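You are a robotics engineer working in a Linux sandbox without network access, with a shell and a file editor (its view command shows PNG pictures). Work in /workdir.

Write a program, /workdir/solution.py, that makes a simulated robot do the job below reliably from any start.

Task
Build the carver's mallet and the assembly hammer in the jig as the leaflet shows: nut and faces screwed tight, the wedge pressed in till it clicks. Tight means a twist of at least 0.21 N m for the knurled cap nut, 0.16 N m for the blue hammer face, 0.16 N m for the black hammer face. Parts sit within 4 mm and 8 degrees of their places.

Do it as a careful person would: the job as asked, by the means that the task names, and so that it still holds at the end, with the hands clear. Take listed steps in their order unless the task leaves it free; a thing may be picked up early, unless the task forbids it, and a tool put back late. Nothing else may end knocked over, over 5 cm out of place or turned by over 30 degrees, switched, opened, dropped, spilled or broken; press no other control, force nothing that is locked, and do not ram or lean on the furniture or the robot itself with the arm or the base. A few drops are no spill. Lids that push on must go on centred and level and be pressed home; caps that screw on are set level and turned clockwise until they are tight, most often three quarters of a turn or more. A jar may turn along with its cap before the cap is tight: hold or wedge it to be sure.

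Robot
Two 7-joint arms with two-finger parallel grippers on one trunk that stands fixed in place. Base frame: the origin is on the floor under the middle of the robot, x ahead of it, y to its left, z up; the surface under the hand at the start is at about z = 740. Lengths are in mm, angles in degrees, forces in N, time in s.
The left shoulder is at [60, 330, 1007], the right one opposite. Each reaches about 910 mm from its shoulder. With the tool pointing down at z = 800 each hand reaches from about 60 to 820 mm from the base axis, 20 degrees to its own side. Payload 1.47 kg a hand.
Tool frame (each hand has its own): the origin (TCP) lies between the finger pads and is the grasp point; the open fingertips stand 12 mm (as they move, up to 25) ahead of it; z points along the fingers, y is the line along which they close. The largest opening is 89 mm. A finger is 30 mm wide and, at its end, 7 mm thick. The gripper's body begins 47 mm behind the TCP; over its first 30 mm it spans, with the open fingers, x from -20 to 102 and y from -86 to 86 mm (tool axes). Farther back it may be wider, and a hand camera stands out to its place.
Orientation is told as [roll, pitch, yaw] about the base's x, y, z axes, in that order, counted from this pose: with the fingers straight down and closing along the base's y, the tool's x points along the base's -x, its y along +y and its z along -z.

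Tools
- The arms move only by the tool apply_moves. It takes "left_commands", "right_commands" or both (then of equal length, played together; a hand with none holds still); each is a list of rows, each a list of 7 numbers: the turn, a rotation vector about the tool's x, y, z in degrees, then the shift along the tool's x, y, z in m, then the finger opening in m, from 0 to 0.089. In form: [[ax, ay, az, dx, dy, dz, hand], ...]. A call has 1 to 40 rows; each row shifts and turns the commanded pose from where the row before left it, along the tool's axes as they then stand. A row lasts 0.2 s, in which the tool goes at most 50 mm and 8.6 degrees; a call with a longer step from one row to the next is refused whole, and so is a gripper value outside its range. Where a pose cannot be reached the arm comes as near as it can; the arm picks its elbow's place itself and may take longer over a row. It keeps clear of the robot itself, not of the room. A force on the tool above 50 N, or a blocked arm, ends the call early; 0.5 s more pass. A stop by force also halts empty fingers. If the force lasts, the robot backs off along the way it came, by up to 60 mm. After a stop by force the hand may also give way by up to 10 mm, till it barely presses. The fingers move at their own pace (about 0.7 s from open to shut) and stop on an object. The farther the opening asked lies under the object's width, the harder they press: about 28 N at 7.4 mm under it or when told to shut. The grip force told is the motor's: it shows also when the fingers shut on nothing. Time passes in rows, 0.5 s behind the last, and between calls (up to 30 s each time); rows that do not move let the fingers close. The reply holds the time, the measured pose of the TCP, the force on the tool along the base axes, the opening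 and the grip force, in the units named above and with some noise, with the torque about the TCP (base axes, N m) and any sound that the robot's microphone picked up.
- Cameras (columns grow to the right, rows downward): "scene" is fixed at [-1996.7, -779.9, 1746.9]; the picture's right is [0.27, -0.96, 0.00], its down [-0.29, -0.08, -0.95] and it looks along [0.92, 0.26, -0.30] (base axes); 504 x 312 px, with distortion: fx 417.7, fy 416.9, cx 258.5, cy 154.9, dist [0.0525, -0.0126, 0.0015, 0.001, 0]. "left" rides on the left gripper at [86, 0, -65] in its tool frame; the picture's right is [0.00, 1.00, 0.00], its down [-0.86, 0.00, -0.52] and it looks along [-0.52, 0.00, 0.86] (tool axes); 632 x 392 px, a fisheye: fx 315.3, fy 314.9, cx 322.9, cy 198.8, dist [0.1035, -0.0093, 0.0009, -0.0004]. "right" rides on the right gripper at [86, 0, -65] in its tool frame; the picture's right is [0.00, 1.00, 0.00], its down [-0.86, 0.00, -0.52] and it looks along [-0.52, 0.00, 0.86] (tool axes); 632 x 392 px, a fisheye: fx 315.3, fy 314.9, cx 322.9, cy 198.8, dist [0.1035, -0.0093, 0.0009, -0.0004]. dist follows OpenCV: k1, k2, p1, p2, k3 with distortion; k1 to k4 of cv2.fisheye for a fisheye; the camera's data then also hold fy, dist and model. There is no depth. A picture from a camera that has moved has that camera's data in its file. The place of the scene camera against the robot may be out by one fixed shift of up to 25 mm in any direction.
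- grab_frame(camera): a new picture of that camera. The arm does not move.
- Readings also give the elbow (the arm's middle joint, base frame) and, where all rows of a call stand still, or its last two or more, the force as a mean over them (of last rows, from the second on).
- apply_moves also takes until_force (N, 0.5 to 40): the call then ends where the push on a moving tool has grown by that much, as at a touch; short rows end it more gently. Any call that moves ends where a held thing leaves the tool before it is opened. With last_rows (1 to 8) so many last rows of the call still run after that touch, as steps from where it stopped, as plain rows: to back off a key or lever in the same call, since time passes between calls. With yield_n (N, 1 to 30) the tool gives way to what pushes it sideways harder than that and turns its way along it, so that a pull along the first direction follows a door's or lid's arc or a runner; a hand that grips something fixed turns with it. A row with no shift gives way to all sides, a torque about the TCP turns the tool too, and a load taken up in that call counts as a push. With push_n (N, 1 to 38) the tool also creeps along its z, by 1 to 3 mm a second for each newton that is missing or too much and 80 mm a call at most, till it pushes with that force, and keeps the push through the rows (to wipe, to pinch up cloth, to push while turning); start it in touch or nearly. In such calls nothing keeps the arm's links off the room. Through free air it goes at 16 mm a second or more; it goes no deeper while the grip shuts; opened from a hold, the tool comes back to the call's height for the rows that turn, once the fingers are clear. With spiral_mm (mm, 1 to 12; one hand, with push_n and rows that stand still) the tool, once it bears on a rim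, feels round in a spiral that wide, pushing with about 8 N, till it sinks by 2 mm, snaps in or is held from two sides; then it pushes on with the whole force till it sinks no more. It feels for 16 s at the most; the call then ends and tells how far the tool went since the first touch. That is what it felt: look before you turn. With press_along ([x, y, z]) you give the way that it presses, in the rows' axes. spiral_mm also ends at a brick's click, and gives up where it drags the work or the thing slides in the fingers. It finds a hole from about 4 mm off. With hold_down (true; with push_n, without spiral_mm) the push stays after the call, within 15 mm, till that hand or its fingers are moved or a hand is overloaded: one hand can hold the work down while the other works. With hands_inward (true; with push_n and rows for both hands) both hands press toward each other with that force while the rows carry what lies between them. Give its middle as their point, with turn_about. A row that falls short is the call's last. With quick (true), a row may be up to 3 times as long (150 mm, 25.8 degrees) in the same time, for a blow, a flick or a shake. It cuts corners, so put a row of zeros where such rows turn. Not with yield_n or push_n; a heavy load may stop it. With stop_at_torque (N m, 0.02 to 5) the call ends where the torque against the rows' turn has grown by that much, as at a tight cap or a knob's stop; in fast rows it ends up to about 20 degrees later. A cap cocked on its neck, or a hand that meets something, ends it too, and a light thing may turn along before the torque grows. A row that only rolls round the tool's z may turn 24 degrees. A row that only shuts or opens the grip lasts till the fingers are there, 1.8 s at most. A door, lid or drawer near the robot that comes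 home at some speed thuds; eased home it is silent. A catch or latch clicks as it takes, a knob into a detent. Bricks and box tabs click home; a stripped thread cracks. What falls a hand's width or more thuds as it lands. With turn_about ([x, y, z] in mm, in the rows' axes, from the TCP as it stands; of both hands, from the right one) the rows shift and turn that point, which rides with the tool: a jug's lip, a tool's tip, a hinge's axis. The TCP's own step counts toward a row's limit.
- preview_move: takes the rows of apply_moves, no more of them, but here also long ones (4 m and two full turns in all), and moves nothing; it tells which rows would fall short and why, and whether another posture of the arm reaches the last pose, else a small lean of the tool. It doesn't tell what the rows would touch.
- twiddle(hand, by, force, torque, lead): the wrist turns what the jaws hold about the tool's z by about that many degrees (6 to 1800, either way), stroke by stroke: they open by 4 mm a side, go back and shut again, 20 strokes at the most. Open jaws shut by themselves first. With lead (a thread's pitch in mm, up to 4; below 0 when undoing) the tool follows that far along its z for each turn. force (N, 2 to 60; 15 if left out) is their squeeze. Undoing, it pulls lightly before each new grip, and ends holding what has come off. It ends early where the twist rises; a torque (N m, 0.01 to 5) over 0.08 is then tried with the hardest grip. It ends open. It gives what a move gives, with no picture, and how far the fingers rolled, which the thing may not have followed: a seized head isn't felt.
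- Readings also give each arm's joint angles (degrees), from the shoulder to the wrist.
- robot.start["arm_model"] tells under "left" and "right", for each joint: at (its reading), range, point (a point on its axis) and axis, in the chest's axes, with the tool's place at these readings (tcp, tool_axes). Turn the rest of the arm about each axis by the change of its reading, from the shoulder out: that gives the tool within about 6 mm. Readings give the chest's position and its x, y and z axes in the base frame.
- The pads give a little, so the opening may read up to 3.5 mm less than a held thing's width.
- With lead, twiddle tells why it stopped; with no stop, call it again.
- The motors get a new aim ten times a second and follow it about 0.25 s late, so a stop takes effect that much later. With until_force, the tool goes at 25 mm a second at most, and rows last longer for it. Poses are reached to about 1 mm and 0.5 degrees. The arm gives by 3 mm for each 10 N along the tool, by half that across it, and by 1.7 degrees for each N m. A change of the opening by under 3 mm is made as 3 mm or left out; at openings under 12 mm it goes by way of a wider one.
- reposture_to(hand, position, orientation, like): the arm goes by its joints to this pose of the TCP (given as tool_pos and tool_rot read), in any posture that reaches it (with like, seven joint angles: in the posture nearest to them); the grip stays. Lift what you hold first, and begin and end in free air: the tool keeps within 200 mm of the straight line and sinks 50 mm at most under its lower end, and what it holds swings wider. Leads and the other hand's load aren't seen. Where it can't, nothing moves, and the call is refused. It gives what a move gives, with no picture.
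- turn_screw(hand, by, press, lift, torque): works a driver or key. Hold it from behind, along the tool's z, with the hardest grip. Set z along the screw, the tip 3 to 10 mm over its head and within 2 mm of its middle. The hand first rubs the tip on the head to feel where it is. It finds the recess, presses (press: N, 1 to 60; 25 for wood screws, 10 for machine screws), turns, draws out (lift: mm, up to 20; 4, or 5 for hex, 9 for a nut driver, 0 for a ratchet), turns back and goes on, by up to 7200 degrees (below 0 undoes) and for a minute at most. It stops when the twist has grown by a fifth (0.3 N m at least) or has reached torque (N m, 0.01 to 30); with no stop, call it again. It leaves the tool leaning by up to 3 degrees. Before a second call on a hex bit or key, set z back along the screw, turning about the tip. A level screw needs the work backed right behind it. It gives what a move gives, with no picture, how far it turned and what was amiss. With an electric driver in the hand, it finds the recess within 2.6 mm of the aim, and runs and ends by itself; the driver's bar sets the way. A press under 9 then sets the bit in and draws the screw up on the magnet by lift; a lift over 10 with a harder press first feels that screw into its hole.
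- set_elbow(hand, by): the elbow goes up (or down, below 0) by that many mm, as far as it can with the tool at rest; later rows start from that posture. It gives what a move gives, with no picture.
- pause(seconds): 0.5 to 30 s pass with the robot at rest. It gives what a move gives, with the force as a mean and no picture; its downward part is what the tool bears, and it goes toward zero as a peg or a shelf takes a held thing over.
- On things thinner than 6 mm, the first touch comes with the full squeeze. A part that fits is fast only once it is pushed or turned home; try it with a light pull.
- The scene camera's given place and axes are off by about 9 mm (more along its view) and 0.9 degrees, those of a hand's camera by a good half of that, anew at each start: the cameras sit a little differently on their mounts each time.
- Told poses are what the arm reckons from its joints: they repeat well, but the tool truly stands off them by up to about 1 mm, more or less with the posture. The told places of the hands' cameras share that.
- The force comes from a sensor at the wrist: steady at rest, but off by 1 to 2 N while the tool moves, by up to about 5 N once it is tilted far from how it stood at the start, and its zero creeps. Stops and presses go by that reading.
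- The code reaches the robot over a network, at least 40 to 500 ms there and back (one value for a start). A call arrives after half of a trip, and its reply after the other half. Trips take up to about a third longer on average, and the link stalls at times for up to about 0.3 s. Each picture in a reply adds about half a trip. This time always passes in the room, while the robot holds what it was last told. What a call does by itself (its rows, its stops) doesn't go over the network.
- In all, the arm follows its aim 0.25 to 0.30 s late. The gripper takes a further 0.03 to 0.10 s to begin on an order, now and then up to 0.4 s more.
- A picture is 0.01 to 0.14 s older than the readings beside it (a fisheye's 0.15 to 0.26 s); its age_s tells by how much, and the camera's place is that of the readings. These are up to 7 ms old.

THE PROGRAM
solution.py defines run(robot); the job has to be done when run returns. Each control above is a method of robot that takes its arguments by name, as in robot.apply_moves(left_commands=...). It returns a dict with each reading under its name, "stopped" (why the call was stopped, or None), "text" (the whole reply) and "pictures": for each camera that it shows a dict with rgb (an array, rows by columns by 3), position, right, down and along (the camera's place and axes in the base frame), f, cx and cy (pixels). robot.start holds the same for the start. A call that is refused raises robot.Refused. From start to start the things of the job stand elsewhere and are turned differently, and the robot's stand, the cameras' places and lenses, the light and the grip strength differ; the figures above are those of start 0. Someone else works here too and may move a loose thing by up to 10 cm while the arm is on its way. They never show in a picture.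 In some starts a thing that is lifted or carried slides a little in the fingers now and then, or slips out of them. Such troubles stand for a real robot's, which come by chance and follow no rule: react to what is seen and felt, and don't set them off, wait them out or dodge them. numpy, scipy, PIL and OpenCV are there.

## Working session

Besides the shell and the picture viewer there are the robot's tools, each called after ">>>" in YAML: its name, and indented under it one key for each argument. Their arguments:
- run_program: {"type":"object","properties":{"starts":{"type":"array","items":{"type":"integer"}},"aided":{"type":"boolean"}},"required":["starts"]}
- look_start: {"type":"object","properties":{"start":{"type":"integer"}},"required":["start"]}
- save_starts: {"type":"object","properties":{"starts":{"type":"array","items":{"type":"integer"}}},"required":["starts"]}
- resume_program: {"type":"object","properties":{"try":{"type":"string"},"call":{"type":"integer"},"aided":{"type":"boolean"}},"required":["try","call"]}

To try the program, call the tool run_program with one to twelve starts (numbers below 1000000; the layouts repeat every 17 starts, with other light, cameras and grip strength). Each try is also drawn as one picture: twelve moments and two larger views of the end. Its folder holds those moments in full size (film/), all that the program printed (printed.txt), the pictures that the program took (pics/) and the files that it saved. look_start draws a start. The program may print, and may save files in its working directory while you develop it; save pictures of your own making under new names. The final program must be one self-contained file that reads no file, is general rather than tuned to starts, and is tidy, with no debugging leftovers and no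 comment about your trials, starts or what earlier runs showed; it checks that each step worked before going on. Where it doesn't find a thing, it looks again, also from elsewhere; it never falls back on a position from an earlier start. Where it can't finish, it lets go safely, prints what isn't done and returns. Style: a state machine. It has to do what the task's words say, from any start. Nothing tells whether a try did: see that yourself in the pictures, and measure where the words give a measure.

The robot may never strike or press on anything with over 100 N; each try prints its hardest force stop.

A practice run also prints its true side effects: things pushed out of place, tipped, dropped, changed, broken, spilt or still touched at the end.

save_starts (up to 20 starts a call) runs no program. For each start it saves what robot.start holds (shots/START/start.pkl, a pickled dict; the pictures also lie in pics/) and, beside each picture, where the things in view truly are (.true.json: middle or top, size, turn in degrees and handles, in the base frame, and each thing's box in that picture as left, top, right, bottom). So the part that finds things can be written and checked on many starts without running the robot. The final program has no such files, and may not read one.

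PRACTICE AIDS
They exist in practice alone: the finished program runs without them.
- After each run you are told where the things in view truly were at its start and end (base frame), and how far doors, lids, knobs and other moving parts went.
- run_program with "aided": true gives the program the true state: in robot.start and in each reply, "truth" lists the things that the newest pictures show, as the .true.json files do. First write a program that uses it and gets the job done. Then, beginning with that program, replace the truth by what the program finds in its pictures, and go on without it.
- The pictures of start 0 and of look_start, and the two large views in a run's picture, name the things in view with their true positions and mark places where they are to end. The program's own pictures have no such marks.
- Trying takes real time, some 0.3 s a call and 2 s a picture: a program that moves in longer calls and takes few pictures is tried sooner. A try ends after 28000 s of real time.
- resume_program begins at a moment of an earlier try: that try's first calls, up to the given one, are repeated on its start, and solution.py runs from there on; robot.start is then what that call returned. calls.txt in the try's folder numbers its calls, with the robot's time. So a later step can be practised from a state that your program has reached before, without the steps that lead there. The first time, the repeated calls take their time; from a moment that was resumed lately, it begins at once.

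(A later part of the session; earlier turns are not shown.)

```bash
cd /workdir && cat src/30_kin.py src/40_room.py src/50_arm.py
```

```text
# -------------------------------------------------------------- kinematics

def spins(axis, angles):
    """Rotation matrices about one axis for many angles in radians."""
    cross = np.cross(np.eye(3), axis)
    angles = np.asarray(angles)[..., None, None]
    return np.eye(3) + np.sin(angles) * cross + (1 - np.cos(angles)) * cross @ cross


def apply(matrices, vectors):
    return (matrices @ vectors[..., None])[..., 0]


class Chain:
    """An arm whose joints turn about z and y by turns when it stands upright."""

    AXES = (Z, Y, Z, Y, Z, Y, Z)
    COMFORT = np.array([(-130, 130), (-70, 95), (-110, 110), (34, 152), (-168, 168), (-75, 135), (-168, 168)])

    def __init__(self, start, hand):
        model = start["arm_model"][hand]
        pose = shift(*start["chest position"])
        pose[:3, :3] = np.transpose(start["chest axes"])
        points, signs = [], []
        for point, axis, angle, upright in zip(model["point"], model["axis"], model["at"], self.AXES):
            points.append(carry(pose, point))
            signs.append(np.sign(pose[:3, :3] @ axis @ upright))
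            pose = pose @ shift(*point) @ turn(unit(np.array(axis)), -angle) @ inverse(shift(*point))
        self.signs = np.array(signs)
        self.shoulder = points[1]
        self.upper, self.fore = points[3] - points[1], points[5] - points[3]
        self.hand = carry(pose, model["tcp"]) - points[5]
        self.tool_axes = Rotation.from_matrix(pose[:3, :3] @ np.transpose(model["tool_axes"])).as_matrix()
        limits = np.array(model["range"])
        self.low = np.maximum(limits[:, 0] + 5, self.COMFORT[:, 0])
        self.high = np.minimum(limits[:, 1] - 5, self.COMFORT[:, 1])

    def forward(self, postures):
        """Tool poses, elbows and wrists for rows of joint angles."""
        angles = np.radians(np.atleast_2d(postures) * self.signs)
        turns = list(itertools.accumulate((spins(a, q) for a, q in zip(self.AXES, angles.T)), np.matmul))
        elbows = self.shoulder + turns[2] @ self.upper
        wrists = elbows + turns[3] @ self.fore
        tools = np.tile(np.eye(4), (len(angles), 1, 1))
        tools[:, :3, :3], tools[:, :3, 3] = turns[6] @ self.tool_axes, wrists + turns[5] @ self.hand
        return tools, elbows, wrists

    def postures(self, tool):
        """All rows of joint angles that give this pose, for a sweep of the last joint."""
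        q7 = np.radians(np.tile(np.arange(self.low[6], self.high[6], 2.0), 2))
        branch = np.repeat((-1, 1), len(q7) // 2)
        hand = tool[:3, :3] @ self.tool_axes.T @ spins(Z, -q7)
        span = place(tool) - hand @ self.hand - self.shoulder
        upper, fore = length(self.upper), length(self.fore)
        straight = np.arctan2(self.upper[0], self.upper[2]) - np.arctan2(self.fore[0], self.fore[2])
        with np.errstate(invalid="ignore"):
            q4 = straight + np.arccos((dot(span, span) - upper ** 2 - fore ** 2) / (2 * upper * fore))
            in_fore = spins(Y, -q4) @ self.upper + self.fore
            in_hand = apply(hand.transpose(0, 2, 1), span)
            q6 = branch * np.arccos(in_fore[:, 2] / np.hypot(in_hand[:, 0], in_hand[:, 2]))
        q6 -= np.arctan2(in_hand[:, 0], in_hand[:, 2])
        bent = apply(spins(Y, q6), in_hand)
        q5 = np.arctan2(0, in_fore[:, 0]) - np.arctan2(bent[:, 1], bent[:, 0])
        arm = hand @ spins(Y, -q6) @ spins(Z, -q5) @ spins(Y, -q4)
        q1, q3 = np.arctan2(arm[:, 1, 2], arm[:, 0, 2]), np.arctan2(arm[:, 2, 1], -arm[:, 2, 0])
        q2 = np.arccos(np.clip(arm[:, 2, 2], -1, 1))
        angles = np.r_[np.c_[q1, q2, q3, q4, q5, q6, q7], np.c_[q1 + np.pi, -q2, q3 + np.pi, q4, q5, q6, q7]]
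        angles = (np.degrees(angles[np.isfinite(angles).all(axis=1)]) * self.signs + 180) % 360 - 180
        return angles[np.all((angles >= self.low) & (angles <= self.high), axis=1)]

    def strain(self, postures):
        """How awkward postures are: the elbow swung out, or a joint near its end."""
        room = np.minimum(postures - self.low, self.high - postures)
        return (postures[..., 2] / 45) ** 2 + (postures[..., 4] / 140) ** 2 + np.sum(np.exp(-room / 10), axis=-1)

    def follow(self, posture, tool):
        """The posture that a straight move to this pose leads to, the joints turning the least; or None."""
        for _ in range(8):
            tools = self.forward(posture + 1e-4 * np.eye(8, 7, -1))[0]
            errors = ((tool - tools)[:, :3] / (1, 1, 1, 300)).reshape(8, -1)
            if length(errors[0]) < 5e-4:
                return posture if np.all((posture >= self.low) & (posture <= self.high)) else None
            step = np.linalg.lstsq((errors[0] - errors[1:]).T / 1e-4, errors[0], rcond=1e-3)[0]
            posture = posture + step * min(1, 15 / length(step))
        return None

    def easiest(self, tool, count=3):
        """A few clearly different postures for this pose, the least strained first."""
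        postures, found = self.postures(tool), []
        while len(postures) and len(found) < count:
            found.append(postures[np.argmin(self.strain(postures))])
            postures = postures[np.max(abs(postures - found[-1]), axis=1) > 25]
        return found


def aimed(yaw, tilt):
    """A tool that leans from straight down towards a heading, with its camera on that side."""
    return turn(Z, yaw) @ turn(Y, -tilt) @ turn(X, 180)


# --------------------------------------------------------------- clearance
# The robot is a cloud of balls (x, y, z, radius), the room a set of boxes with rounded corners.

BODY_BALLS = np.array([
    (0, -30, -67, 24), (0, 0, -69, 24), (0, 30, -67, 24), (0, -22, -95, 32), (0, 22, -95, 32),
    (0, -14, -130, 39), (0, 14, -130, 39), (0, 0, -170, 43), (0, 0, -210, 46), (0, 0, -255, 50),
    (0, 44, -165, 15), (-44, 0, -98, 28), (92, 0, -78, 23), (70, 0, -98, 12), (50, 0, -112, 12)], float)


def hand_balls(opening):
    """The fingers, the gripper's body, its camera and the wrist, in the tool's frame."""
    finger = np.array([(-11, 3.5, -4, 4), (0, 3.5, -4, 4), (11, 3.5, -4, 4), (-10, 5, -14, 5), (10, 5, -14, 5),
                       (-9, 6, -27, 7), (9, 6, -27, 7), (-6, 9, -43, 11), (6, 9, -43, 11),
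                       (0, 16, -58, 15), (0, 30, -75, 13)]) + (0, opening / 2, fingertip(opening), 0)
    return np.r_[finger, finger * (1, -1, 1, 1), BODY_BALLS]


def carry_balls(poses, balls):
    """The balls as they lie in each of the poses."""
    poses = np.reshape(poses, (-1, 4, 4))
    centres = balls[:, :3] @ poses[:, :3, :3].transpose(0, 2, 1) + poses[:, None, :3, 3]
    return np.dstack([centres, np.tile(balls[:, 3], (len(poses), 1))])


def link_balls(starts, ends, radius, count):
    shares = np.linspace(0, 1, count)[:, None]
    centres = starts[:, None] * (1 - shares) + ends[:, None] * shares
    return np.dstack([centres, np.full(centres.shape[:2], radius)])


def shape_balls(shape, pose):
    """Balls that roughly cover a carried thing."""
    balls = []
    for centre, half, _ in shape.bulk:
        radius = min(half)
        steps = [np.linspace(radius - h, h - radius, int(np.ceil(h / max(radius, 12))) + (h > radius)) for h in half]
        balls += [(*carry(pose @ centre, point), radius) for point in itertools.product(*steps)]
    return np.array(balls)


def apart(balls, others):
    """The gap between two clouds of balls."""
    return np.min(cdist(balls[:, :3], others[:, :3]) - balls[:, 3:] - others[:, 3])


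class Room:
    """The table and the (shape, pose) things on it."""

    def __init__(self, table, things):
        self.table = table
        bulk = [(inverse(pose @ centre), half, rounding)
                for shape, pose in things for centre, half, rounding in shape.bulk]
        self.backs, self.halves, self.roundings = (np.array(column) for column in zip(*bulk))

    def gaps(self, balls):
        """How far each ball is from the nearest thing."""
        local = np.tensordot(balls[..., :3], self.backs[:, :3, :3], (-1, -1)) + self.backs[:, :3, 3]
        x, y, z = np.moveaxis(abs(local) - self.halves, -1, 0)

        def beyond(a, b):
            return np.hypot(np.maximum(a, 0), np.maximum(b, 0)) + np.minimum(np.maximum(a, b), 0)

        sideways = beyond(x + self.roundings, y + self.roundings) - self.roundings
        return np.min(beyond(sideways, z), axis=-1) - balls[..., 3]

    def heights(self, balls):
        return balls[..., 2] - balls[..., 3] - self.table

    def clearance(self, balls):
        return np.min(np.minimum(self.gaps(balls), self.heights(balls)), axis=-1)


# -------------------------------------------------------------------- arms

class Setback(Exception):
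    """A step did not work out; the job looks at what there is and goes on from there."""


class Link:
    """The robot and its newest readings."""

    def __init__(self, robot):
        self.robot, self.reply = robot, robot.start

    def call(self, control, **arguments):
        try:
            self.reply = getattr(self.robot, control)(**arguments)
        except self.robot.Refused as refusal:
            raise Setback(f"{control} was refused: {refusal}") from None
        return self.reply


class Arm:
    """One arm with its gripper and camera. Its poses are freed of the arm's own small offset."""

    WIDE_OPEN = 88.0
    TRAVEL_MARGIN = 22.0

    def __init__(self, link, hand):
        self.link, self.hand = link, hand
        self.side = 1 if hand == "left" else -1
        self.chain = Chain(link.reply, hand)
        self.camera = Camera(link.reply["pictures"][hand], read_pose(link.reply, hand))
        self.home = self.chain.easiest(shift(330, 520 * self.side, 1100) @ aimed(35 * self.side, 0))[0]
        self.offset = np.zeros(3)
        self.asked = self.WIDE_OPEN
        self.other = None
        self.way_out = None
        self.load = None
        self.load_pose = None

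    def reading(self, name):
        return np.array(self.link.reply[f"{self.hand}_{name}"], float)

    @property
    def pose(self):
        return moved(read_pose(self.link.reply, self.hand), -self.offset)

    @property
    def posture(self):
        return self.reading("joint angles")

    @property
    def opening(self):
        return float(self.reading("opening"))

    def look(self, opening=None):
        """A view once the arm has settled, with the fingers opened so far."""
        if opening in (None, self.asked):
            self.link.call("pause", seconds=0.5)
        else:
            self.grip(opening)
        picture = self.link.robot.grab_frame(camera=self.hand)["pictures"][self.hand]
        return View(self.camera, picture["rgb"], self.pose, self.opening)

    # ---- straight moves

    def play(self, steps, **options):
        """Sends steps of the tool as rows; returns why they ended early, or None."""
        rows = [[*rotvec(step).tolist(), *(place(step) / 1000).tolist(), self.asked / 1000] for step in steps]
        reply = self.link.call("apply_moves", **{self.hand + "_commands": rows[:40]}, **options)
        too_far = re.search(r"out of reach.*?row (\d+)", reply["text"])
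        if too_far and not reply["stopped"]:
            back = [-value for value in rows[int(too_far[1]) - 1][:6]] + [self.asked / 1000]
            self.link.call("apply_moves", **{self.hand + "_commands": [back]})
            return "out of reach"
        return reply["stopped"] or (self.play(steps[40:], **options) if steps[40:] else None)

    def glide(self, *goals, speed=120.0, **options):
        """Goes straight through the poses."""
        poses = [self.pose]
        for goal in goals:
            start = poses[-1]
            way = inverse(start) @ goal
            count = int(max(length(place(way)) / (0.2 * speed), length(rotvec(way)) / 7)) + 1
            poses += [blend(start, goal, (k + 1) / count) for k in range(count)]
        return self.play([inverse(a) @ b for a, b in itertools.pairwise(poses)], **options)

    def grip(self, opening):
        self.asked = float(np.clip(opening, 0, self.WIDE_OPEN))
        self.play([np.eye(4)])

    def twist(self, axis):
        """The moment about the z of a pose, at rest."""
        moments = []
        for _ in range(3):
            self.link.call("pause", seconds=0.5)
            lever = (place(self.pose) - place(axis)) / 1000
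            moments.append(self.reading("moment") + np.cross(lever, self.reading("contact_force")))
        return np.mean(moments, axis=0) @ axis[:3, 2]

    def go_in(self, way_out):
        """Notes that the hand leaves free air here, and in which direction it gets back."""
        self.way_out = way_out, place(self.pose)

    def back_out(self):
        if self.way_out:
            direction, free = self.way_out
            self.glide(moved(self.pose, direction * max(dot(free - place(self.pose), direction), 0)), speed=80)
            self.way_out = None

    # ---- planning

    def arm_balls(self, postures):
        tools, elbows, wrists = self.chain.forward(postures)
        flanges = tools[:, :3, 3] - 215 * tools[:, :3, 2]
        return np.hstack([link_balls(flanges, wrists, 50, 3), link_balls(wrists, elbows, 66, 8),
                          link_balls(elbows, 0 * elbows + self.chain.shoulder, 70, 4)])

    def balls(self, postures):
        hand = hand_balls(self.opening)
        if self.load:
            hand = np.r_[hand, shape_balls(self.load.shape, self.load_pose)]
        return np.hstack([carry_balls(self.chain.forward(postures)[0], hand), self.arm_balls(postures)])

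    def sweep(self, postures, opening):
        """One cloud of balls for the empty hand and its arm in all these postures."""
        hand = carry_balls(self.chain.forward(postures)[0], hand_balls(opening))
        return np.hstack([hand, self.arm_balls(postures)]).reshape(-1, 4)

    def route(self, poses, opening, room):
        """The cost and the postures of straight moves through the poses, or None if they are blocked."""
        hand = carry_balls(poses, hand_balls(opening))
        gap = np.min(room.gaps(hand))
        if gap < 1.0 or np.min(room.heights(hand)) < 0:
            return None
        for last in self.chain.easiest(poses[-1]):
            postures = [last]
            for pose in poses[-2::-1]:
                postures.insert(0, self.chain.follow(postures[0], pose))
                if postures[0] is None:
                    break
            else:
                postures = np.array(postures)
                if np.min(room.clearance(self.arm_balls(postures))) > 10:
                    return np.max(self.chain.strain(postures)) + 2 * np.exp(-gap / 5), postures
        return None

    def hop_is_clear(self, start, end, room, margins):
        """Whether the straight way between two postures keeps the margins asked for at its ends."""
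        shares = np.linspace(0, 1, int(length(end - start) / 3) + 2)
        postures = start + shares[:, None] * (end - start)
        track = self.chain.forward(postures)[0][:, :3, 3]
        balls = self.balls(postures)
        needed = np.minimum(margins[0] + 0.2 * length(track - track[0]), margins[1] + 0.2 * length(track - track[-1]))
        if np.any(room.clearance(balls) < np.minimum(needed, self.TRAVEL_MARGIN)):
            return False
        theirs = self.other.balls(self.other.posture)[0]
        gaps = [apart(mine, theirs) for mine in balls]
        return min(gaps) > min(self.TRAVEL_MARGIN, gaps[0] - 3, gaps[-1] - 3)

    def way_to(self, goal, room):
        """Postures that lead to the goal by clear hops."""
        ends = np.array([self.posture, goal])
        margins = room.clearance(self.balls(ends)) - 3
        stops = [*ends, self.home]
        for posture, pose in zip(ends, self.chain.forward(ends)[0]):
            for back, rise in ((60, 0), (140, 0), (0, 80), (60, 160), (60, room.table + 350 - pose[2, 3])):
                stops.append(self.chain.follow(posture, moved(pose @ shift(z=-back), rise * Z)))
        random = np.random.default_rng(0)
        stops = [stop for stop in stops if stop is not None]
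        for extra in (0, 20, 50):
            scattered = random.dirichlet([0.3] * len(stops), extra) @ stops + random.normal(0, 20, (extra, 7))
            nodes = np.r_[stops, np.clip(scattered, self.chain.low, self.chain.high)]
            needed = np.r_[margins, np.full(len(nodes) - 2, self.TRAVEL_MARGIN)]
            free = room.clearance(self.balls(nodes)) > needed
            nodes, needed = nodes[free], needed[free]
            times = 60 + np.max(abs(nodes[:, None] - nodes), axis=-1)
            while True:
                after = shortest_path(times, indices=1, return_predecessors=True)[1]
                if after[0] < 0:
                    break
                way, at = [], 0
                while at != 1 and self.hop_is_clear(nodes[at], nodes[after[at]], room, needed[[at, after[at]]]):
                    at = after[at]
                    way.append(nodes[at])
                if at == 1:
                    return way
                times[at, after[at]] = times[after[at], at] = np.inf
        raise Setback(f"the {self.hand} arm finds no clear way")

    def hop(self, start, end):
        """Goes by the joints to a posture; by halves where the robot does not take the whole way at once."""
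        pose = moved(self.chain.forward(end)[0][0], self.offset) @ POINTING_DOWN
        angles = Rotation.from_matrix(pose[:3, :3]).as_euler("xyz", degrees=True)
        try:
            reply = self.link.call("reposture_to", hand=self.hand, position=place(pose).tolist(),
                                   orientation=angles.tolist(), like=end.tolist())
        except Setback:
            if np.max(abs(end - start)) < 20:
                raise
            self.hop(start, (start + end) / 2)
            self.hop((start + end) / 2, end)
            return
        if reply["stopped"]:
            raise Setback(f"the {self.hand} arm was stopped on its way: {reply['stopped']}")

    def travel(self, goal, room):
        if np.max(abs(goal - self.posture)) > 15 or not np.allclose(self.chain.forward(goal)[0][0], self.pose, atol=2):
            for start, end in itertools.pairwise([self.posture, *self.way_to(goal, room)]):
                self.hop(start, end)

    def facing(self, point, distance, yaw, tilt):
        """The pose of the tool in which its camera looks at a point."""
        pose = aimed(yaw, tilt)
        return moved(pose, point - carry(pose @ self.camera.mount, distance * Z))
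```

```bash
cd /workdir && cat src/60_things.py src/65_find.py
```

```text
# -------------------------------------------------------- things of the job

@dataclass(eq=False)
class Grip:
    """A way to hold a part: the tool's pose in the part's frame, and the point of the pads that bears."""
    pose: np.ndarray
    width: float
    point: np.ndarray
    cost: float


def pinch(width, height, depth, tilt, cost=0.0, yaw=0.0, lying=False):
    """Pads on the part's axis at that height, with the fingertips reaching that deep towards the table."""
    lean = tilt - 90 * np.sign(tilt) if lying else tilt
    inset = depth / (abs(np.sin(np.radians(lean))) + np.cos(np.radians(lean)))
    point = np.array([-np.sign(lean) * max(15 - inset, 0), 0, fingertip(width) - inset])
    return Grip(shift(z=height) @ aimed(yaw, tilt) @ shift(*-point), width, point, cost)


@dataclass(eq=False)
class Seat:
    """A part's place on another thing, the length of its way in, and the twist that makes it tight."""
    base: "Thing"
    pose: np.ndarray
    travel: float
    twist: float = 0.0
    clicks: bool = False


@dataclass(eq=False)
class Thing:
    """Something on the table.

    tint: its brightness, redness and blueness against the mat, then how far each may stray.
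    folds: in how many turns about its z it looks the same.
    lies: its pose over the point of the table where it lies.
    level: the height of its outline as seen from above.
    grips, holds: the ways to carry it, and to keep it still in its seat.
    """
    name: str
    shape: Shape
    tint: tuple
    folds: int
    lies: np.ndarray
    level: float
    seat: Seat = None
    grips: list = None
    holds: list = None
    blue_end: np.ndarray = None
    pose: np.ndarray = None

    def middle(self, pose):
        corners = self.shape.corners()
        return carry(pose, (corners.min(axis=0) + corners.max(axis=0)) / 2)

    def folds_from_above(self, pose):
        return self.folds if abs(pose[2, 2]) > 0.9 else 1

    def alike(self, pose):
        return [pose @ turn(Z, 360 * k / self.folds) for k in range(self.folds)]

    def turned_like(self, pose, model):
        """Of the poses that come to the same as the first, the one nearest to the model."""
        between = inverse(pose) @ model
        angle = heading((between[0, 0] + between[1, 1], between[1, 0] - between[0, 1]))
        return pose @ turn(Z, angle if self.folds == ROUND else round(angle * self.folds / 360) * 360 / self.folds)

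    def refit(self, views, pose, reaches):
        """Fits the thing where it lies."""
        doubt = (5, 5, 0, 0, 0, 0 if self.folds_from_above(pose) == ROUND else 10)
        return fit(views, self.shape, pose, doubt, reaches, frame=shift(*self.middle(pose)))

    def right_way_round(self, views, pose):
        if self.blue_end is None:
            return True
        ends = carry(pose, [self.blue_end, self.blue_end * (1, -1, 1)])
        blueness = sum(sample(view.tints, view.pixels(ends))[..., 2].mean(axis=1) for view in views)
        return blueness[0] > blueness[1]


ROUND = 24
UPRIGHT = np.eye(4)
METAL = None
MAT = (0.0, 0.0, 0.0, 0.70, 0.07, 0.08)
PAPER = (0.85, 0.20, 0.15, 0.40, 0.12, 0.15)
WOOD = (0.40, 0.43, -0.25, 0.30, 0.12, 0.15)
BLACK = (-0.55, 0.24, 0.15, 0.35, 0.10, 0.10)
BLUE = (0.0, -0.22, 0.66, 0.35, 0.18, 0.22)
BROWN = (-0.30, 0.47, -0.02, 0.30, 0.14, 0.13)
CREAM = (0.60, 0.31, -0.08, 0.30, 0.10, 0.12)
ORANGE = (0.14, 0.61, -0.42, 0.33, 0.13, 0.21)
RED = (-0.12, 0.95, -0.05, 0.35, 0.30, 0.18)
YELLOW = (0.40, 0.38, -0.58, 0.30, 0.10, 0.20)

# Name, height, radius at the top and at the bottom, tint.
RINGS = (("brass cone", 14, 21.5, 14.3, METAL), ("brown ring", 12, 23.5, 23.5, BROWN),
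         ("cream ring", 18, 25, 25, CREAM), ("red ring", 10, 26, 26, RED), ("yellow ring", 18, 27, 27, YELLOW),
         ("black ring", 10, 28, 28, BLACK), ("orange ring", 16, 29, 29, ORANGE), ("brass disc", 8, 25.3, 25.3, METAL))
# How far the tool leans when it threads a part on, and how unwelcome that is: at 45 degrees the spindle
# passes between the gripper and its camera.
LEANS = ((45, 0.0), (38, 1.5), (55, 3.0), (25, 9.0), (0, 9.0))


def lying(height, middle):
    return shift(-middle, 0, height) @ turn(Y, 90)


def make_parts(jig):
    """The parts in the order of the leaflet."""
    def handle_grips(width, height):
        return [pinch(width, height, 13, tilt, cost, lying=True)
                for tilt, cost in ((-55, 0.0), (-65, 0.5), (-45, 2.0), (-75, 2.0), (-90, 3.0), (90, 4.0))]

    mallet = Thing("mallet handle", mallet_handle_shape(), ORANGE, ROUND, lying(30, MALLET_END / 2), 32,
                   Seat(jig, shift(*MALLET_SOCKET, PLATE_TOP), SOCKET_TOP - PLATE_TOP), handle_grips(27, 94),
                   [pinch(28, 78, 13, -tilt, (90 - tilt) / 30, lying=True) for tilt in (90, 75, 60)])
    hammer = Thing("hammer handle", hammer_handle_shape(), BROWN, 2, lying(27, HAMMER_END / 2), 32,
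                   Seat(jig, shift(*HAMMER_SOCKET, PLATE_TOP), SOCKET_TOP - PLATE_TOP), handle_grips(26.5, 115))
    parts, level = [mallet, hammer], MALLET_SHOULDER
    for name, height, top, bottom, tint in RINGS:
        bore = 10.4 if name == "brass disc" else 9.6
        shape = ring_shape(height, (top, top), (bottom, bottom), (bore, bore), rounding=0.0 if tint is METAL else 1.0)
        hold = height / 2 if top == bottom else height - 2
        grips = [pinch(2 * top, hold, hold - 1.5, tilt, cost) for tilt, cost in LEANS]
        seat = Seat(mallet, shift(z=level), MALLET_END - level)
        parts.append(Thing(name, shape, tint, ROUND, UPRIGHT, height, seat, grips))
        level += height
    nut = Thing("cap nut", nut_shape(), METAL, ROUND, UPRIGHT, 12,
                Seat(mallet, shift(z=level), MALLET_END - level, twist=0.21),
                [pinch(31.6, 8, 5, tilt, cost) for tilt, cost in ((0, 0.0), (25, 1.0), (45, 2.0))])
    collar = Thing("collar", ring_shape(12, (13.6, 18.9), (11.7, 16.7), (9.1, 12.5), 2.8), METAL, 2, UPRIGHT, 12,
                   Seat(hammer, shift(z=HAMMER_SHOULDER), HAMMER_END - HAMMER_SHOULDER),
                   [pinch(width, 10, 8.5, tilt, cost + extra, yaw)
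                    for width, yaw, extra in ((27.2, 90, 0.0), (37.8, 0, 1.0)) for tilt, cost in LEANS])
    head = Thing("hammer head", head_shape(), CREAM, 1, UPRIGHT, 32,
                 Seat(hammer, shift(z=HAMMER_SHOULDER + 12), HAMMER_END - HAMMER_SHOULDER - 12),
                 [pinch(50.5, HEAD_AXIS, 16, tilt, tilt / 30, yaw) for yaw in (90, -90) for tilt in (0, 25, 45)],
                 [pinch(50.5, HEAD_AXIS, 16, tilt, abs(tilt) / 15, yaw)
                  for yaw in (90, -90) for tilt in (0, -25, -45, 25, 45)],
                 blue_end=np.array([(x, y, 43) for x in (-9, 0, 9) for y in (-35, -38)]))
    wedge = Thing("wedge", wedge_shape(), RED, 2, lying(7, 16.5), 10,
                  Seat(hammer, shift(z=HAMMER_END - BLADE), BLADE, clicks=True),
                  [pinch(31.8, height, 5.5, tilt, cost, lying=True)
                   for height, tilt, cost in ((31, -45, 0.0), (29, -35, 1.0), (34.5, -60, 1.5), (34.5, 90, 3.0))])
    for (width, along, yaw), tilt in itertools.product(((31.8, 9.5, 0), (31.8, 9.5, 180), (33, 0, 90), (33, 0, -90)), (30, 55)):
        grip = pinch(width, 7, 5.5, tilt, 14.0 + (along == 0), yaw)
        wedge.grips.append(replace(grip, pose=inverse(wedge.lies) @ shift(along) @ grip.pose))
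    parts += [nut, collar, head, wedge]
    for name, tint, end in (("black face", BLACK, 1), ("blue face", BLUE, -1)):
        seat = Seat(head, shift(0, end * HEAD_END, HEAD_AXIS) @ turn(X, -90 * end), STUD_END - HEAD_END, twist=0.16)
        grips = [pinch(45.8, 13, 10, tilt, cost) for tilt, cost in ((0, 0.0), (25, 8.0), (45, 12.0))]
        parts.append(Thing(name, face_shape(), tint, ROUND, UPRIGHT, 18, seat, grips))
    return parts


# ------------------------------------------------------------ finding things

class Chart:
    """The table from straight above, as some views show it between the (shape, pose) things that stand on it."""

    CELL = 2.0

    def __init__(self, views, table, standing=(), low=(180, -720), high=(980, 680)):
        self.views, self.table, self.standing = views, table, standing
        axes = [np.arange(start, end, self.CELL, dtype=np.float32) for start, end in zip(low, high)]
        self.cells = np.dstack(np.meshgrid(*axes, table, indexing="ij"))
        self.layers = {}
        self.unclaimed = np.ones(self.cells.shape[:2], np.float32)

    def layer(self, level):
        """Each view's tints at that height over the table, and how much each view counts there."""
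        if level not in self.layers:
            coarse, size = self.cells[2::5, 2::5] + level * Z, self.cells.shape[1::-1]
            tints, weights = [], []
            for view in self.views:
                pixels = cv2.resize(view.pixels(coarse).astype(np.float32), size)
                sight = place(view.pose) - coarse
                merit = (unit(sight)[..., 2] ** 4 * (300 / length(sight)) ** 2).astype(np.float32)
                tints.append(sample(view.tints, pixels))
                weights.append(sample(view.window(self.standing), pixels) * cv2.resize(merit, size))
            self.layers = {level: (tints, weights / (np.sum(weights, axis=0) + 0.01))}
        return self.layers[level]

    def likeness(self, tint, level):
        """How well the table matches a tint at that height. Bare metal takes any colour but the mat's."""
        if tint is METAL:
            return np.sum(self.layer(level)[1], axis=0) - self.likeness(MAT, level)
        middle, spread = np.reshape(tint, (2, 3))
        total = 0
        for tints, weight in zip(*self.layer(level)):
            off = cv2.transform(tints, np.c_[np.diag(1 / spread), -middle / spread])
            total += weight / (1 + np.square(cv2.transform(off * off, np.ones((1, 3))) / 1.5))
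        return total

    def stencil(self, shape, pose):
        """Positive where the shape covers the table, negative round it."""
        corners = carry(pose, shape.corners())
        count = int(np.max(length(corners[:, :2])) / self.CELL) + 5
        steps = np.arange(-count, count + 1) * self.CELL
        heights = np.linspace(1, min(np.max(corners[:, 2]), 50) - 1, 7)
        points = np.stack(np.meshgrid(steps, steps, heights, indexing="ij"), axis=-1)
        inside = np.any(shape.depth(carry(inverse(pose), points)) > -0.3, axis=2).astype(np.float32)
        rim = cv2.dilate(inside, cv2.getStructuringElement(cv2.MORPH_ELLIPSE, (9, 9))) - inside
        return inside / inside.sum() - 0.9 * rim / rim.sum()

    def peaks(self, likeness, stencil, yaws, count):
        """The (score, spot on the table) at which the turned stencil matches best."""
        middle = (len(stencil) // 2,) * 2
        turned = (cv2.warpAffine(stencil, cv2.getRotationMatrix2D(middle, float(yaw), 1), stencil.shape)
                  for yaw in yaws)
        scores = np.array([cv2.filter2D(likeness, -1, each, borderType=cv2.BORDER_CONSTANT) for each in turned])
        best, found = scores.max(axis=0) * self.unclaimed, []
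        floor = max(0.12, 0.4 * best.max())
        while len(found) < count and best.max() > floor:
            i, j = np.unravel_index(np.argmax(best), best.shape)
            found.append((best[i, j], shift(*self.cells[i, j]) @ turn(Z, yaws[np.argmax(scores[:, i, j])])))
            cv2.circle(best, (int(j), int(i)), 15, 0, -1)
        return found

    def best_views(self, point, count=3):
        def merit(view):
            sight = place(view.pose) - point
            shown = np.mean(view.shows(point + 20 * CORNERS * (1, 1, 0), self.standing))
            return (shown - 0.6) * sight[2] / length(sight) ** 2
        return [view for view in sorted(self.views, key=merit)[-count:] if merit(view) > 0]

    def claim(self, shape, pose):
        """Keeps later searches off the place of a thing."""
        corners = (carry(pose, shape.corners()) - self.cells[0, 0])[:, 1::-1] / self.CELL
        cv2.fillConvexPoly(self.unclaimed, cv2.convexHull(corners.astype(np.int32)), 0)

    def sightings(self, thing):
        """The likeliest (merit, pose) of a thing: by its colour and outline from above, then by its edges."""
        stencil, found = self.stencil(thing.shape, thing.lies), []
        folds = thing.folds_from_above(thing.lies)
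        yaws = np.arange(0, 360 / folds, 15 if len(stencil) < 60 else 6)
        likeness = self.likeness(thing.tint, thing.level)
        for score, spot in self.peaks(likeness, stencil, yaws, 6 if thing.tint is METAL else 2):
            views = self.best_views(place(spot))
            for yaw in () if not views else (0, 180) if folds == 1 else (0,):
                pose, support = thing.refit(views, spot @ turn(Z, yaw) @ thing.lies, (6, 4, 2.5, 2))
                found.append((support * np.sqrt(score) * thing.right_way_round(views, pose), pose))
        return found

    def find(self, things):
        """The poses of those things that the chart shows, by thing. Coloured things claim their places first."""
        poses = {}
        for metal in (False, True):
            group = sorted((thing for thing in things if (thing.tint is METAL) == metal), key=lambda thing: thing.level)
            sightings = [(merit, pose, thing) for thing in group for merit, pose in self.sightings(thing)]
            for merit, pose, thing in sorted(sightings, key=lambda sighting: -sighting[0]):
                cell = (thing.middle(pose) - self.cells[0, 0])[None, None, 1::-1] / self.CELL
                if merit > 0.3 and thing not in poses and sample(self.unclaimed, cell).item() > 0.5:
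                    poses[thing] = pose
                    self.claim(thing.shape, pose)
        return poses

    def mat(self):
        """Points of the table well inside the mat's edge."""
        green = (self.likeness(MAT, 0) > 0.6).astype(np.uint8)
        outlines, _ = cv2.findContours(green, cv2.RETR_EXTERNAL, cv2.CHAIN_APPROX_SIMPLE)
        edge = cv2.convexHull(max(outlines, key=cv2.contourArea))
        inner = cv2.erode(cv2.fillConvexPoly(0 * green, edge, 1), np.ones((61, 61)), borderValue=0)
        return self.cells[::10, ::10][inner[::10, ::10] > 0]

    def jig(self, thing):
        """Roughly the pose of the jig, which faces the robot; or None."""
        likeness = self.likeness(thing.tint, thing.level) / 2 + self.likeness(METAL, thing.level) / 2
        for score, spot in self.peaks(likeness, self.stencil(thing.shape, thing.lies), np.arange(-40, 41, 2), 1):
            if score > 0.4:
                return spot
        return None

    def leaflet(self, thing):
        """The leaflet's pose by its lower edge, with paper behind it and mat before and beside it; or None."""
        x, y = np.mgrid[-130:131, -130:131] * self.CELL
        behind = (x > 0) & (x < 24)
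        paper, before = behind & (abs(y) < 212), (x < 0) & (x > -16) & (abs(y) < 212)
        ends, beside = paper & (abs(y) > 180), behind & (abs(y) > 216) & (abs(y) < 250)
        stencil = sum(share * patch / patch.sum()
                      for share, patch in ((0.3, paper), (-0.3, before), (0.2, ends), (-0.2, beside)))
        likeness = self.likeness(thing.tint, thing.level) - self.likeness(MAT, thing.level)
        found = []
        for score, spot in self.peaks(likeness, stencil, np.arange(-30, 31, 2), 3):
            pose, support = fit(self.views, thing.shape, spot, (8, 15, 0, 0, 0, 3), (12, 8, 5, 3))
            found.append((score * (support + 0.5), pose))
        merit, pose = max(found, key=lambda sighting: sighting[0], default=(0, None))
        return pose if merit > 0.2 else None


def calibrate(views, jig, guess):
    """Corrects the camera of these views by the jig; returns the jig's pose and how well it fits."""
    def match_alone(view):
        best, support = guess, 0.0
        for offset in sorted(itertools.product(range(-24, 25, 12), repeat=2), key=length):
            if support < 0.84:
                trial = fit([view], jig, shift(*offset) @ guess, (10, 10, 8, 1, 1, 2), (12, 8, 5, 3, 2))
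                best, support = max((best, support), trial, key=lambda result: result[1])
        return match_outline(view, jig, best, 2) if support > 0.75 else None

    matches = list(filter(None, (match_alone(view) for view in views if len(view.trace(jig, guess)[0]) > 250)))
    if len(matches) < 3:
        return guess, 0.0
    views, doubt = [match.view for match in matches], (10, 10, 3, 0.1, 0.1, 2)
    pose, _ = fit(views, jig, guess, doubt, (30, 6), cameras=[views[0].camera], settled=matches)
    return fit(views, jig, pose, doubt, (2, 1.5), cameras=[views[0].camera])
```

```bash
cd /workdir && cat src/70_bench.py
```

```text
# ---------------------------------------------------------------- planning

@dataclass
class Reach:
    """How an arm gets at a part in a pose: with which grip, from which posture, and how wide open.

    stroke: how far the hand can turn the part at one go. short: how far before its seat the hand has to let go.
    helper: how the other arm holds the thing that the part screws onto.
    """
    cost: float
    pose: np.ndarray
    grip: Grip
    posture: np.ndarray
    opening: float
    stroke: float = 0.0
    short: float = 0.0
    helper: "Reach" = None


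@dataclass
class Errand:
    """One arm takes a part and brings it to its seat, or to a place on the table that is easier to reach."""
    part: Thing
    arm: Arm
    fetch: Reach
    bring: Reach
    to_seat: bool


class Bench:
    """What is where, and how the arms can move it."""

    HOVER, BACK_OFF = 55.0, 55.0
    FAIR_COST = 13.0
    SEEN = 0.5

    def __init__(self, arms):
        self.arms = arms
        self.table = 740.0
        self.jig = Thing("jig", jig_shape(), WOOD, 1, UPRIGHT, PLATE_TOP)
        self.leaflet = Thing("leaflet", leaflet_shape(), PAPER, 1, UPRIGHT, 6)
        self.block = Thing("slotted block", block_shape(), WOOD, 2, UPRIGHT, 24)
        self.parts = make_parts(self.jig)
        self.done = []
        self.rests = []
        self.bare = np.zeros((0, 3))
        self.failures = Counter()

    @property
    def to_do(self):
        return [part for part in self.parts if part not in self.done]

    @property
    def missing(self):
        return [part for part in self.to_do if part.pose is None]

    def seat_pose(self, part):
        base = part.seat.base
        return (self.seat_pose(base) if base in self.to_do else base.pose) @ part.seat.pose

    def room(self, without=None, at_its_turn=False):
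        """The room without one part: as it is now, or as it will be when that part's turn has come."""
        built = self.to_do[:self.to_do.index(without)] if at_its_turn else ()
        things = [(thing.shape, self.seat_pose(thing) if thing in built else thing.pose)
                  for thing in (self.jig, self.leaflet, self.block, *self.parts) if thing is not without]
        things = [(shape, pose) for shape, pose in things if pose is not None]
        unseen = Shape()
        unseen.add_box((-300, -500, -100), (175, 500, 20), edges=False)
        if not len(self.bare):
            unseen.add_box((175, -700, 0), (1000, 700, 55), edges=False)
        if self.leaflet.pose is None:
            unseen.add_box((760, -700, 0), (1000, 700, 270), edges=False)
        return Room(self.table, [*things, *self.rests, (unseen, shift(z=self.table))])

    def take_stock(self, views):
        """Checks the places of the loose things against these views, and finds those that have none."""
        chart = Chart(views, self.table, [(part.shape, part.pose) for part in self.done])
        loose = [self.block, *self.to_do]
        for thing in loose:
            if thing.pose is not None:
                near = [view for view in chart.best_views(thing.middle(thing.pose))
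                        if length(place(view.pose) - thing.middle(thing.pose)) < 380]
                if len(near) > 1 and thing.refit(near, thing.pose, (3, 2))[1] < self.SEEN:
                    note("gone", thing.name)
                    thing.pose = None
        for thing in (self.jig, self.leaflet, *loose):
            if thing.pose is not None:
                chart.claim(thing.shape, thing.pose)
        for thing, pose in chart.find([thing for thing in loose if thing.pose is None]).items():
            note("found", thing.name, thing.middle(pose))
            thing.pose = pose
        if not len(self.bare):
            self.bare = chart.mat()

    def reach_on_table(self, arm, part, grip, pose, room):
        found = []
        for alike in part.alike(pose):
            tool = alike @ grip.pose
            if abs(tool[2, 1]) > 0.1 or tool[2, 2] > -0.4:
                continue
            hover = moved(tool, self.HOVER * Z)
            for spare, cost in ((22, 0.0), (10, 1.5)):
                route = arm.route([hover, blend(hover, tool, 0.6), tool], grip.width + spare, room)
                if route:
                    found.append(Reach(route[0] + cost, alike, grip, route[1][0], grip.width + spare))
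                    break
        return min(found, key=lambda reach: reach.cost + abs(reach.posture[6]) / 150, default=None)

    def helpers(self, arm, thing, room):
        """The ways in which an arm can hold a seated thing still, the easiest first, with the room they take."""
        found = []
        for grip in thing.holds:
            for alike in thing.alike(self.seat_pose(thing)):
                way_in = [alike @ grip.pose @ shift(z=-back) for back in np.linspace(self.BACK_OFF, 0, 3)]
                route = arm.route(way_in, grip.width + 24, room)
                if route:
                    reach = Reach(route[0] + grip.cost, alike, grip, route[1][0], grip.width + 24)
                    found.append((reach, arm.sweep(route[1], reach.opening)))
        return sorted(found, key=lambda helper: helper[0].cost)

    def reach_at_seat(self, arm, part, grip, room, helpers):
        seat, opening, found = part.seat, grip.width + 10, []
        if seat.twist:
            choices = [(stroke, 0, 150 / stroke) for stroke in (200, 120, 80, 50)]
        else:
            choices = [(0, short, short / 10) for short in (0, 11, 25, 45, 62) if short <= seat.travel - 8]
        for stroke, short, cost in choices:
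            for alike in part.alike(self.seat_pose(part)):
                way_in = [alike @ shift(z=rise) @ grip.pose for rise in np.linspace(seat.travel + 32, short, 4)]
                way_in += [alike @ turn(Z, -angle) @ grip.pose for angle in np.arange(stroke, 0, -20)[::-1]]
                route = arm.route([*way_in, way_in[-1] @ shift(z=-self.BACK_OFF)], opening, room)
                if not route:
                    continue
                total, postures, helper = route[0] + cost + abs(route[1][:, 6].mean()) / 150, route[1], None
                if seat.twist:
                    sweep = arm.sweep(postures, opening)
                    helper = next((reach for reach, balls in helpers(arm.other) if apart(sweep, balls) > 10), None)
                    if not helper:
                        continue
                    total += helper.cost / 2
                found.append(Reach(total, alike, grip, postures[0], opening, stroke, short, helper))
            if found:
                return min(found, key=lambda reach: reach.cost)
        return None

    def stays_in_reach(self, part):
        room = self.room(part, at_its_turn=True)
        return any(self.reach_on_table(arm, part, grip, part.pose, room) for grip in part.grips for arm in self.arms)

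    def spare_places(self, part):
        """Poses on the bare mat, those first that are roomy and near the middle of both arms' reach."""
        gaps = self.room(part).gaps(np.c_[self.bare + 5 * Z, np.zeros(len(self.bare))])
        off_middle = sum(abs(length((self.bare - arm.chain.shoulder)[:, :2]) - 520) for arm in self.arms)
        merit = np.where(gaps > 42, np.minimum(gaps, 65) - 0.1 * off_middle, -np.inf)
        for _ in range(8):
            if np.isfinite(np.max(merit)):
                spot = self.bare[np.argmax(merit)]
                merit[length(self.bare - spot) < 90] = -np.inf
                for yaw in np.arange(0, 360 / part.folds_from_above(part.lies), 45):
                    yield shift(*spot) @ turn(Z, yaw) @ part.lies

    def errand(self, part):
        """The next errand that gets a part towards its seat."""
        now, later = self.room(part), self.room(part, at_its_turn=True)
        side = np.sign(place(inverse(self.jig.pose) @ self.seat_pose(part) @ shift(z=100))[1])
        holds = sorted(((grip.cost + 1.5 * (arm.side != side) + self.failures[arm, grip], arm, grip)
                        for arm in self.arms for grip in part.grips), key=lambda hold: hold[0])

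        def on_table(pose, room):
            return cache(lambda arm, grip: self.reach_on_table(arm, part, grip, pose, room))

        def cheapest(source, target, limit):
            best = None
            for cost, arm, grip in holds:
                fetch = cost < limit - 1 and source(arm, grip)
                bring = fetch and cost + fetch.cost < limit and target(arm, grip)
                if bring and cost + fetch.cost + bring.cost < limit:
                    best, limit = Errand(part, arm, fetch, bring, target is seat), cost + fetch.cost + bring.cost
            return best

        helpers = cache(lambda arm: self.helpers(arm, part.seat.base, later))
        seat = cache(lambda arm, grip: self.reach_at_seat(arm, part, grip, later, helpers))
        here = on_table(part.pose, now)
        for limit in (self.FAIR_COST, np.inf):
            errand = part is self.to_do[0] and cheapest(here, seat, limit)
            for pose in () if errand else self.spare_places(part):
                errand = errand or (cheapest(on_table(pose, later), seat, limit)
                                    and cheapest(here, on_table(pose, now), np.inf))
            if errand:
                return errand
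        raise Setback(f"no hand can bring the {part.name} to its place")
```

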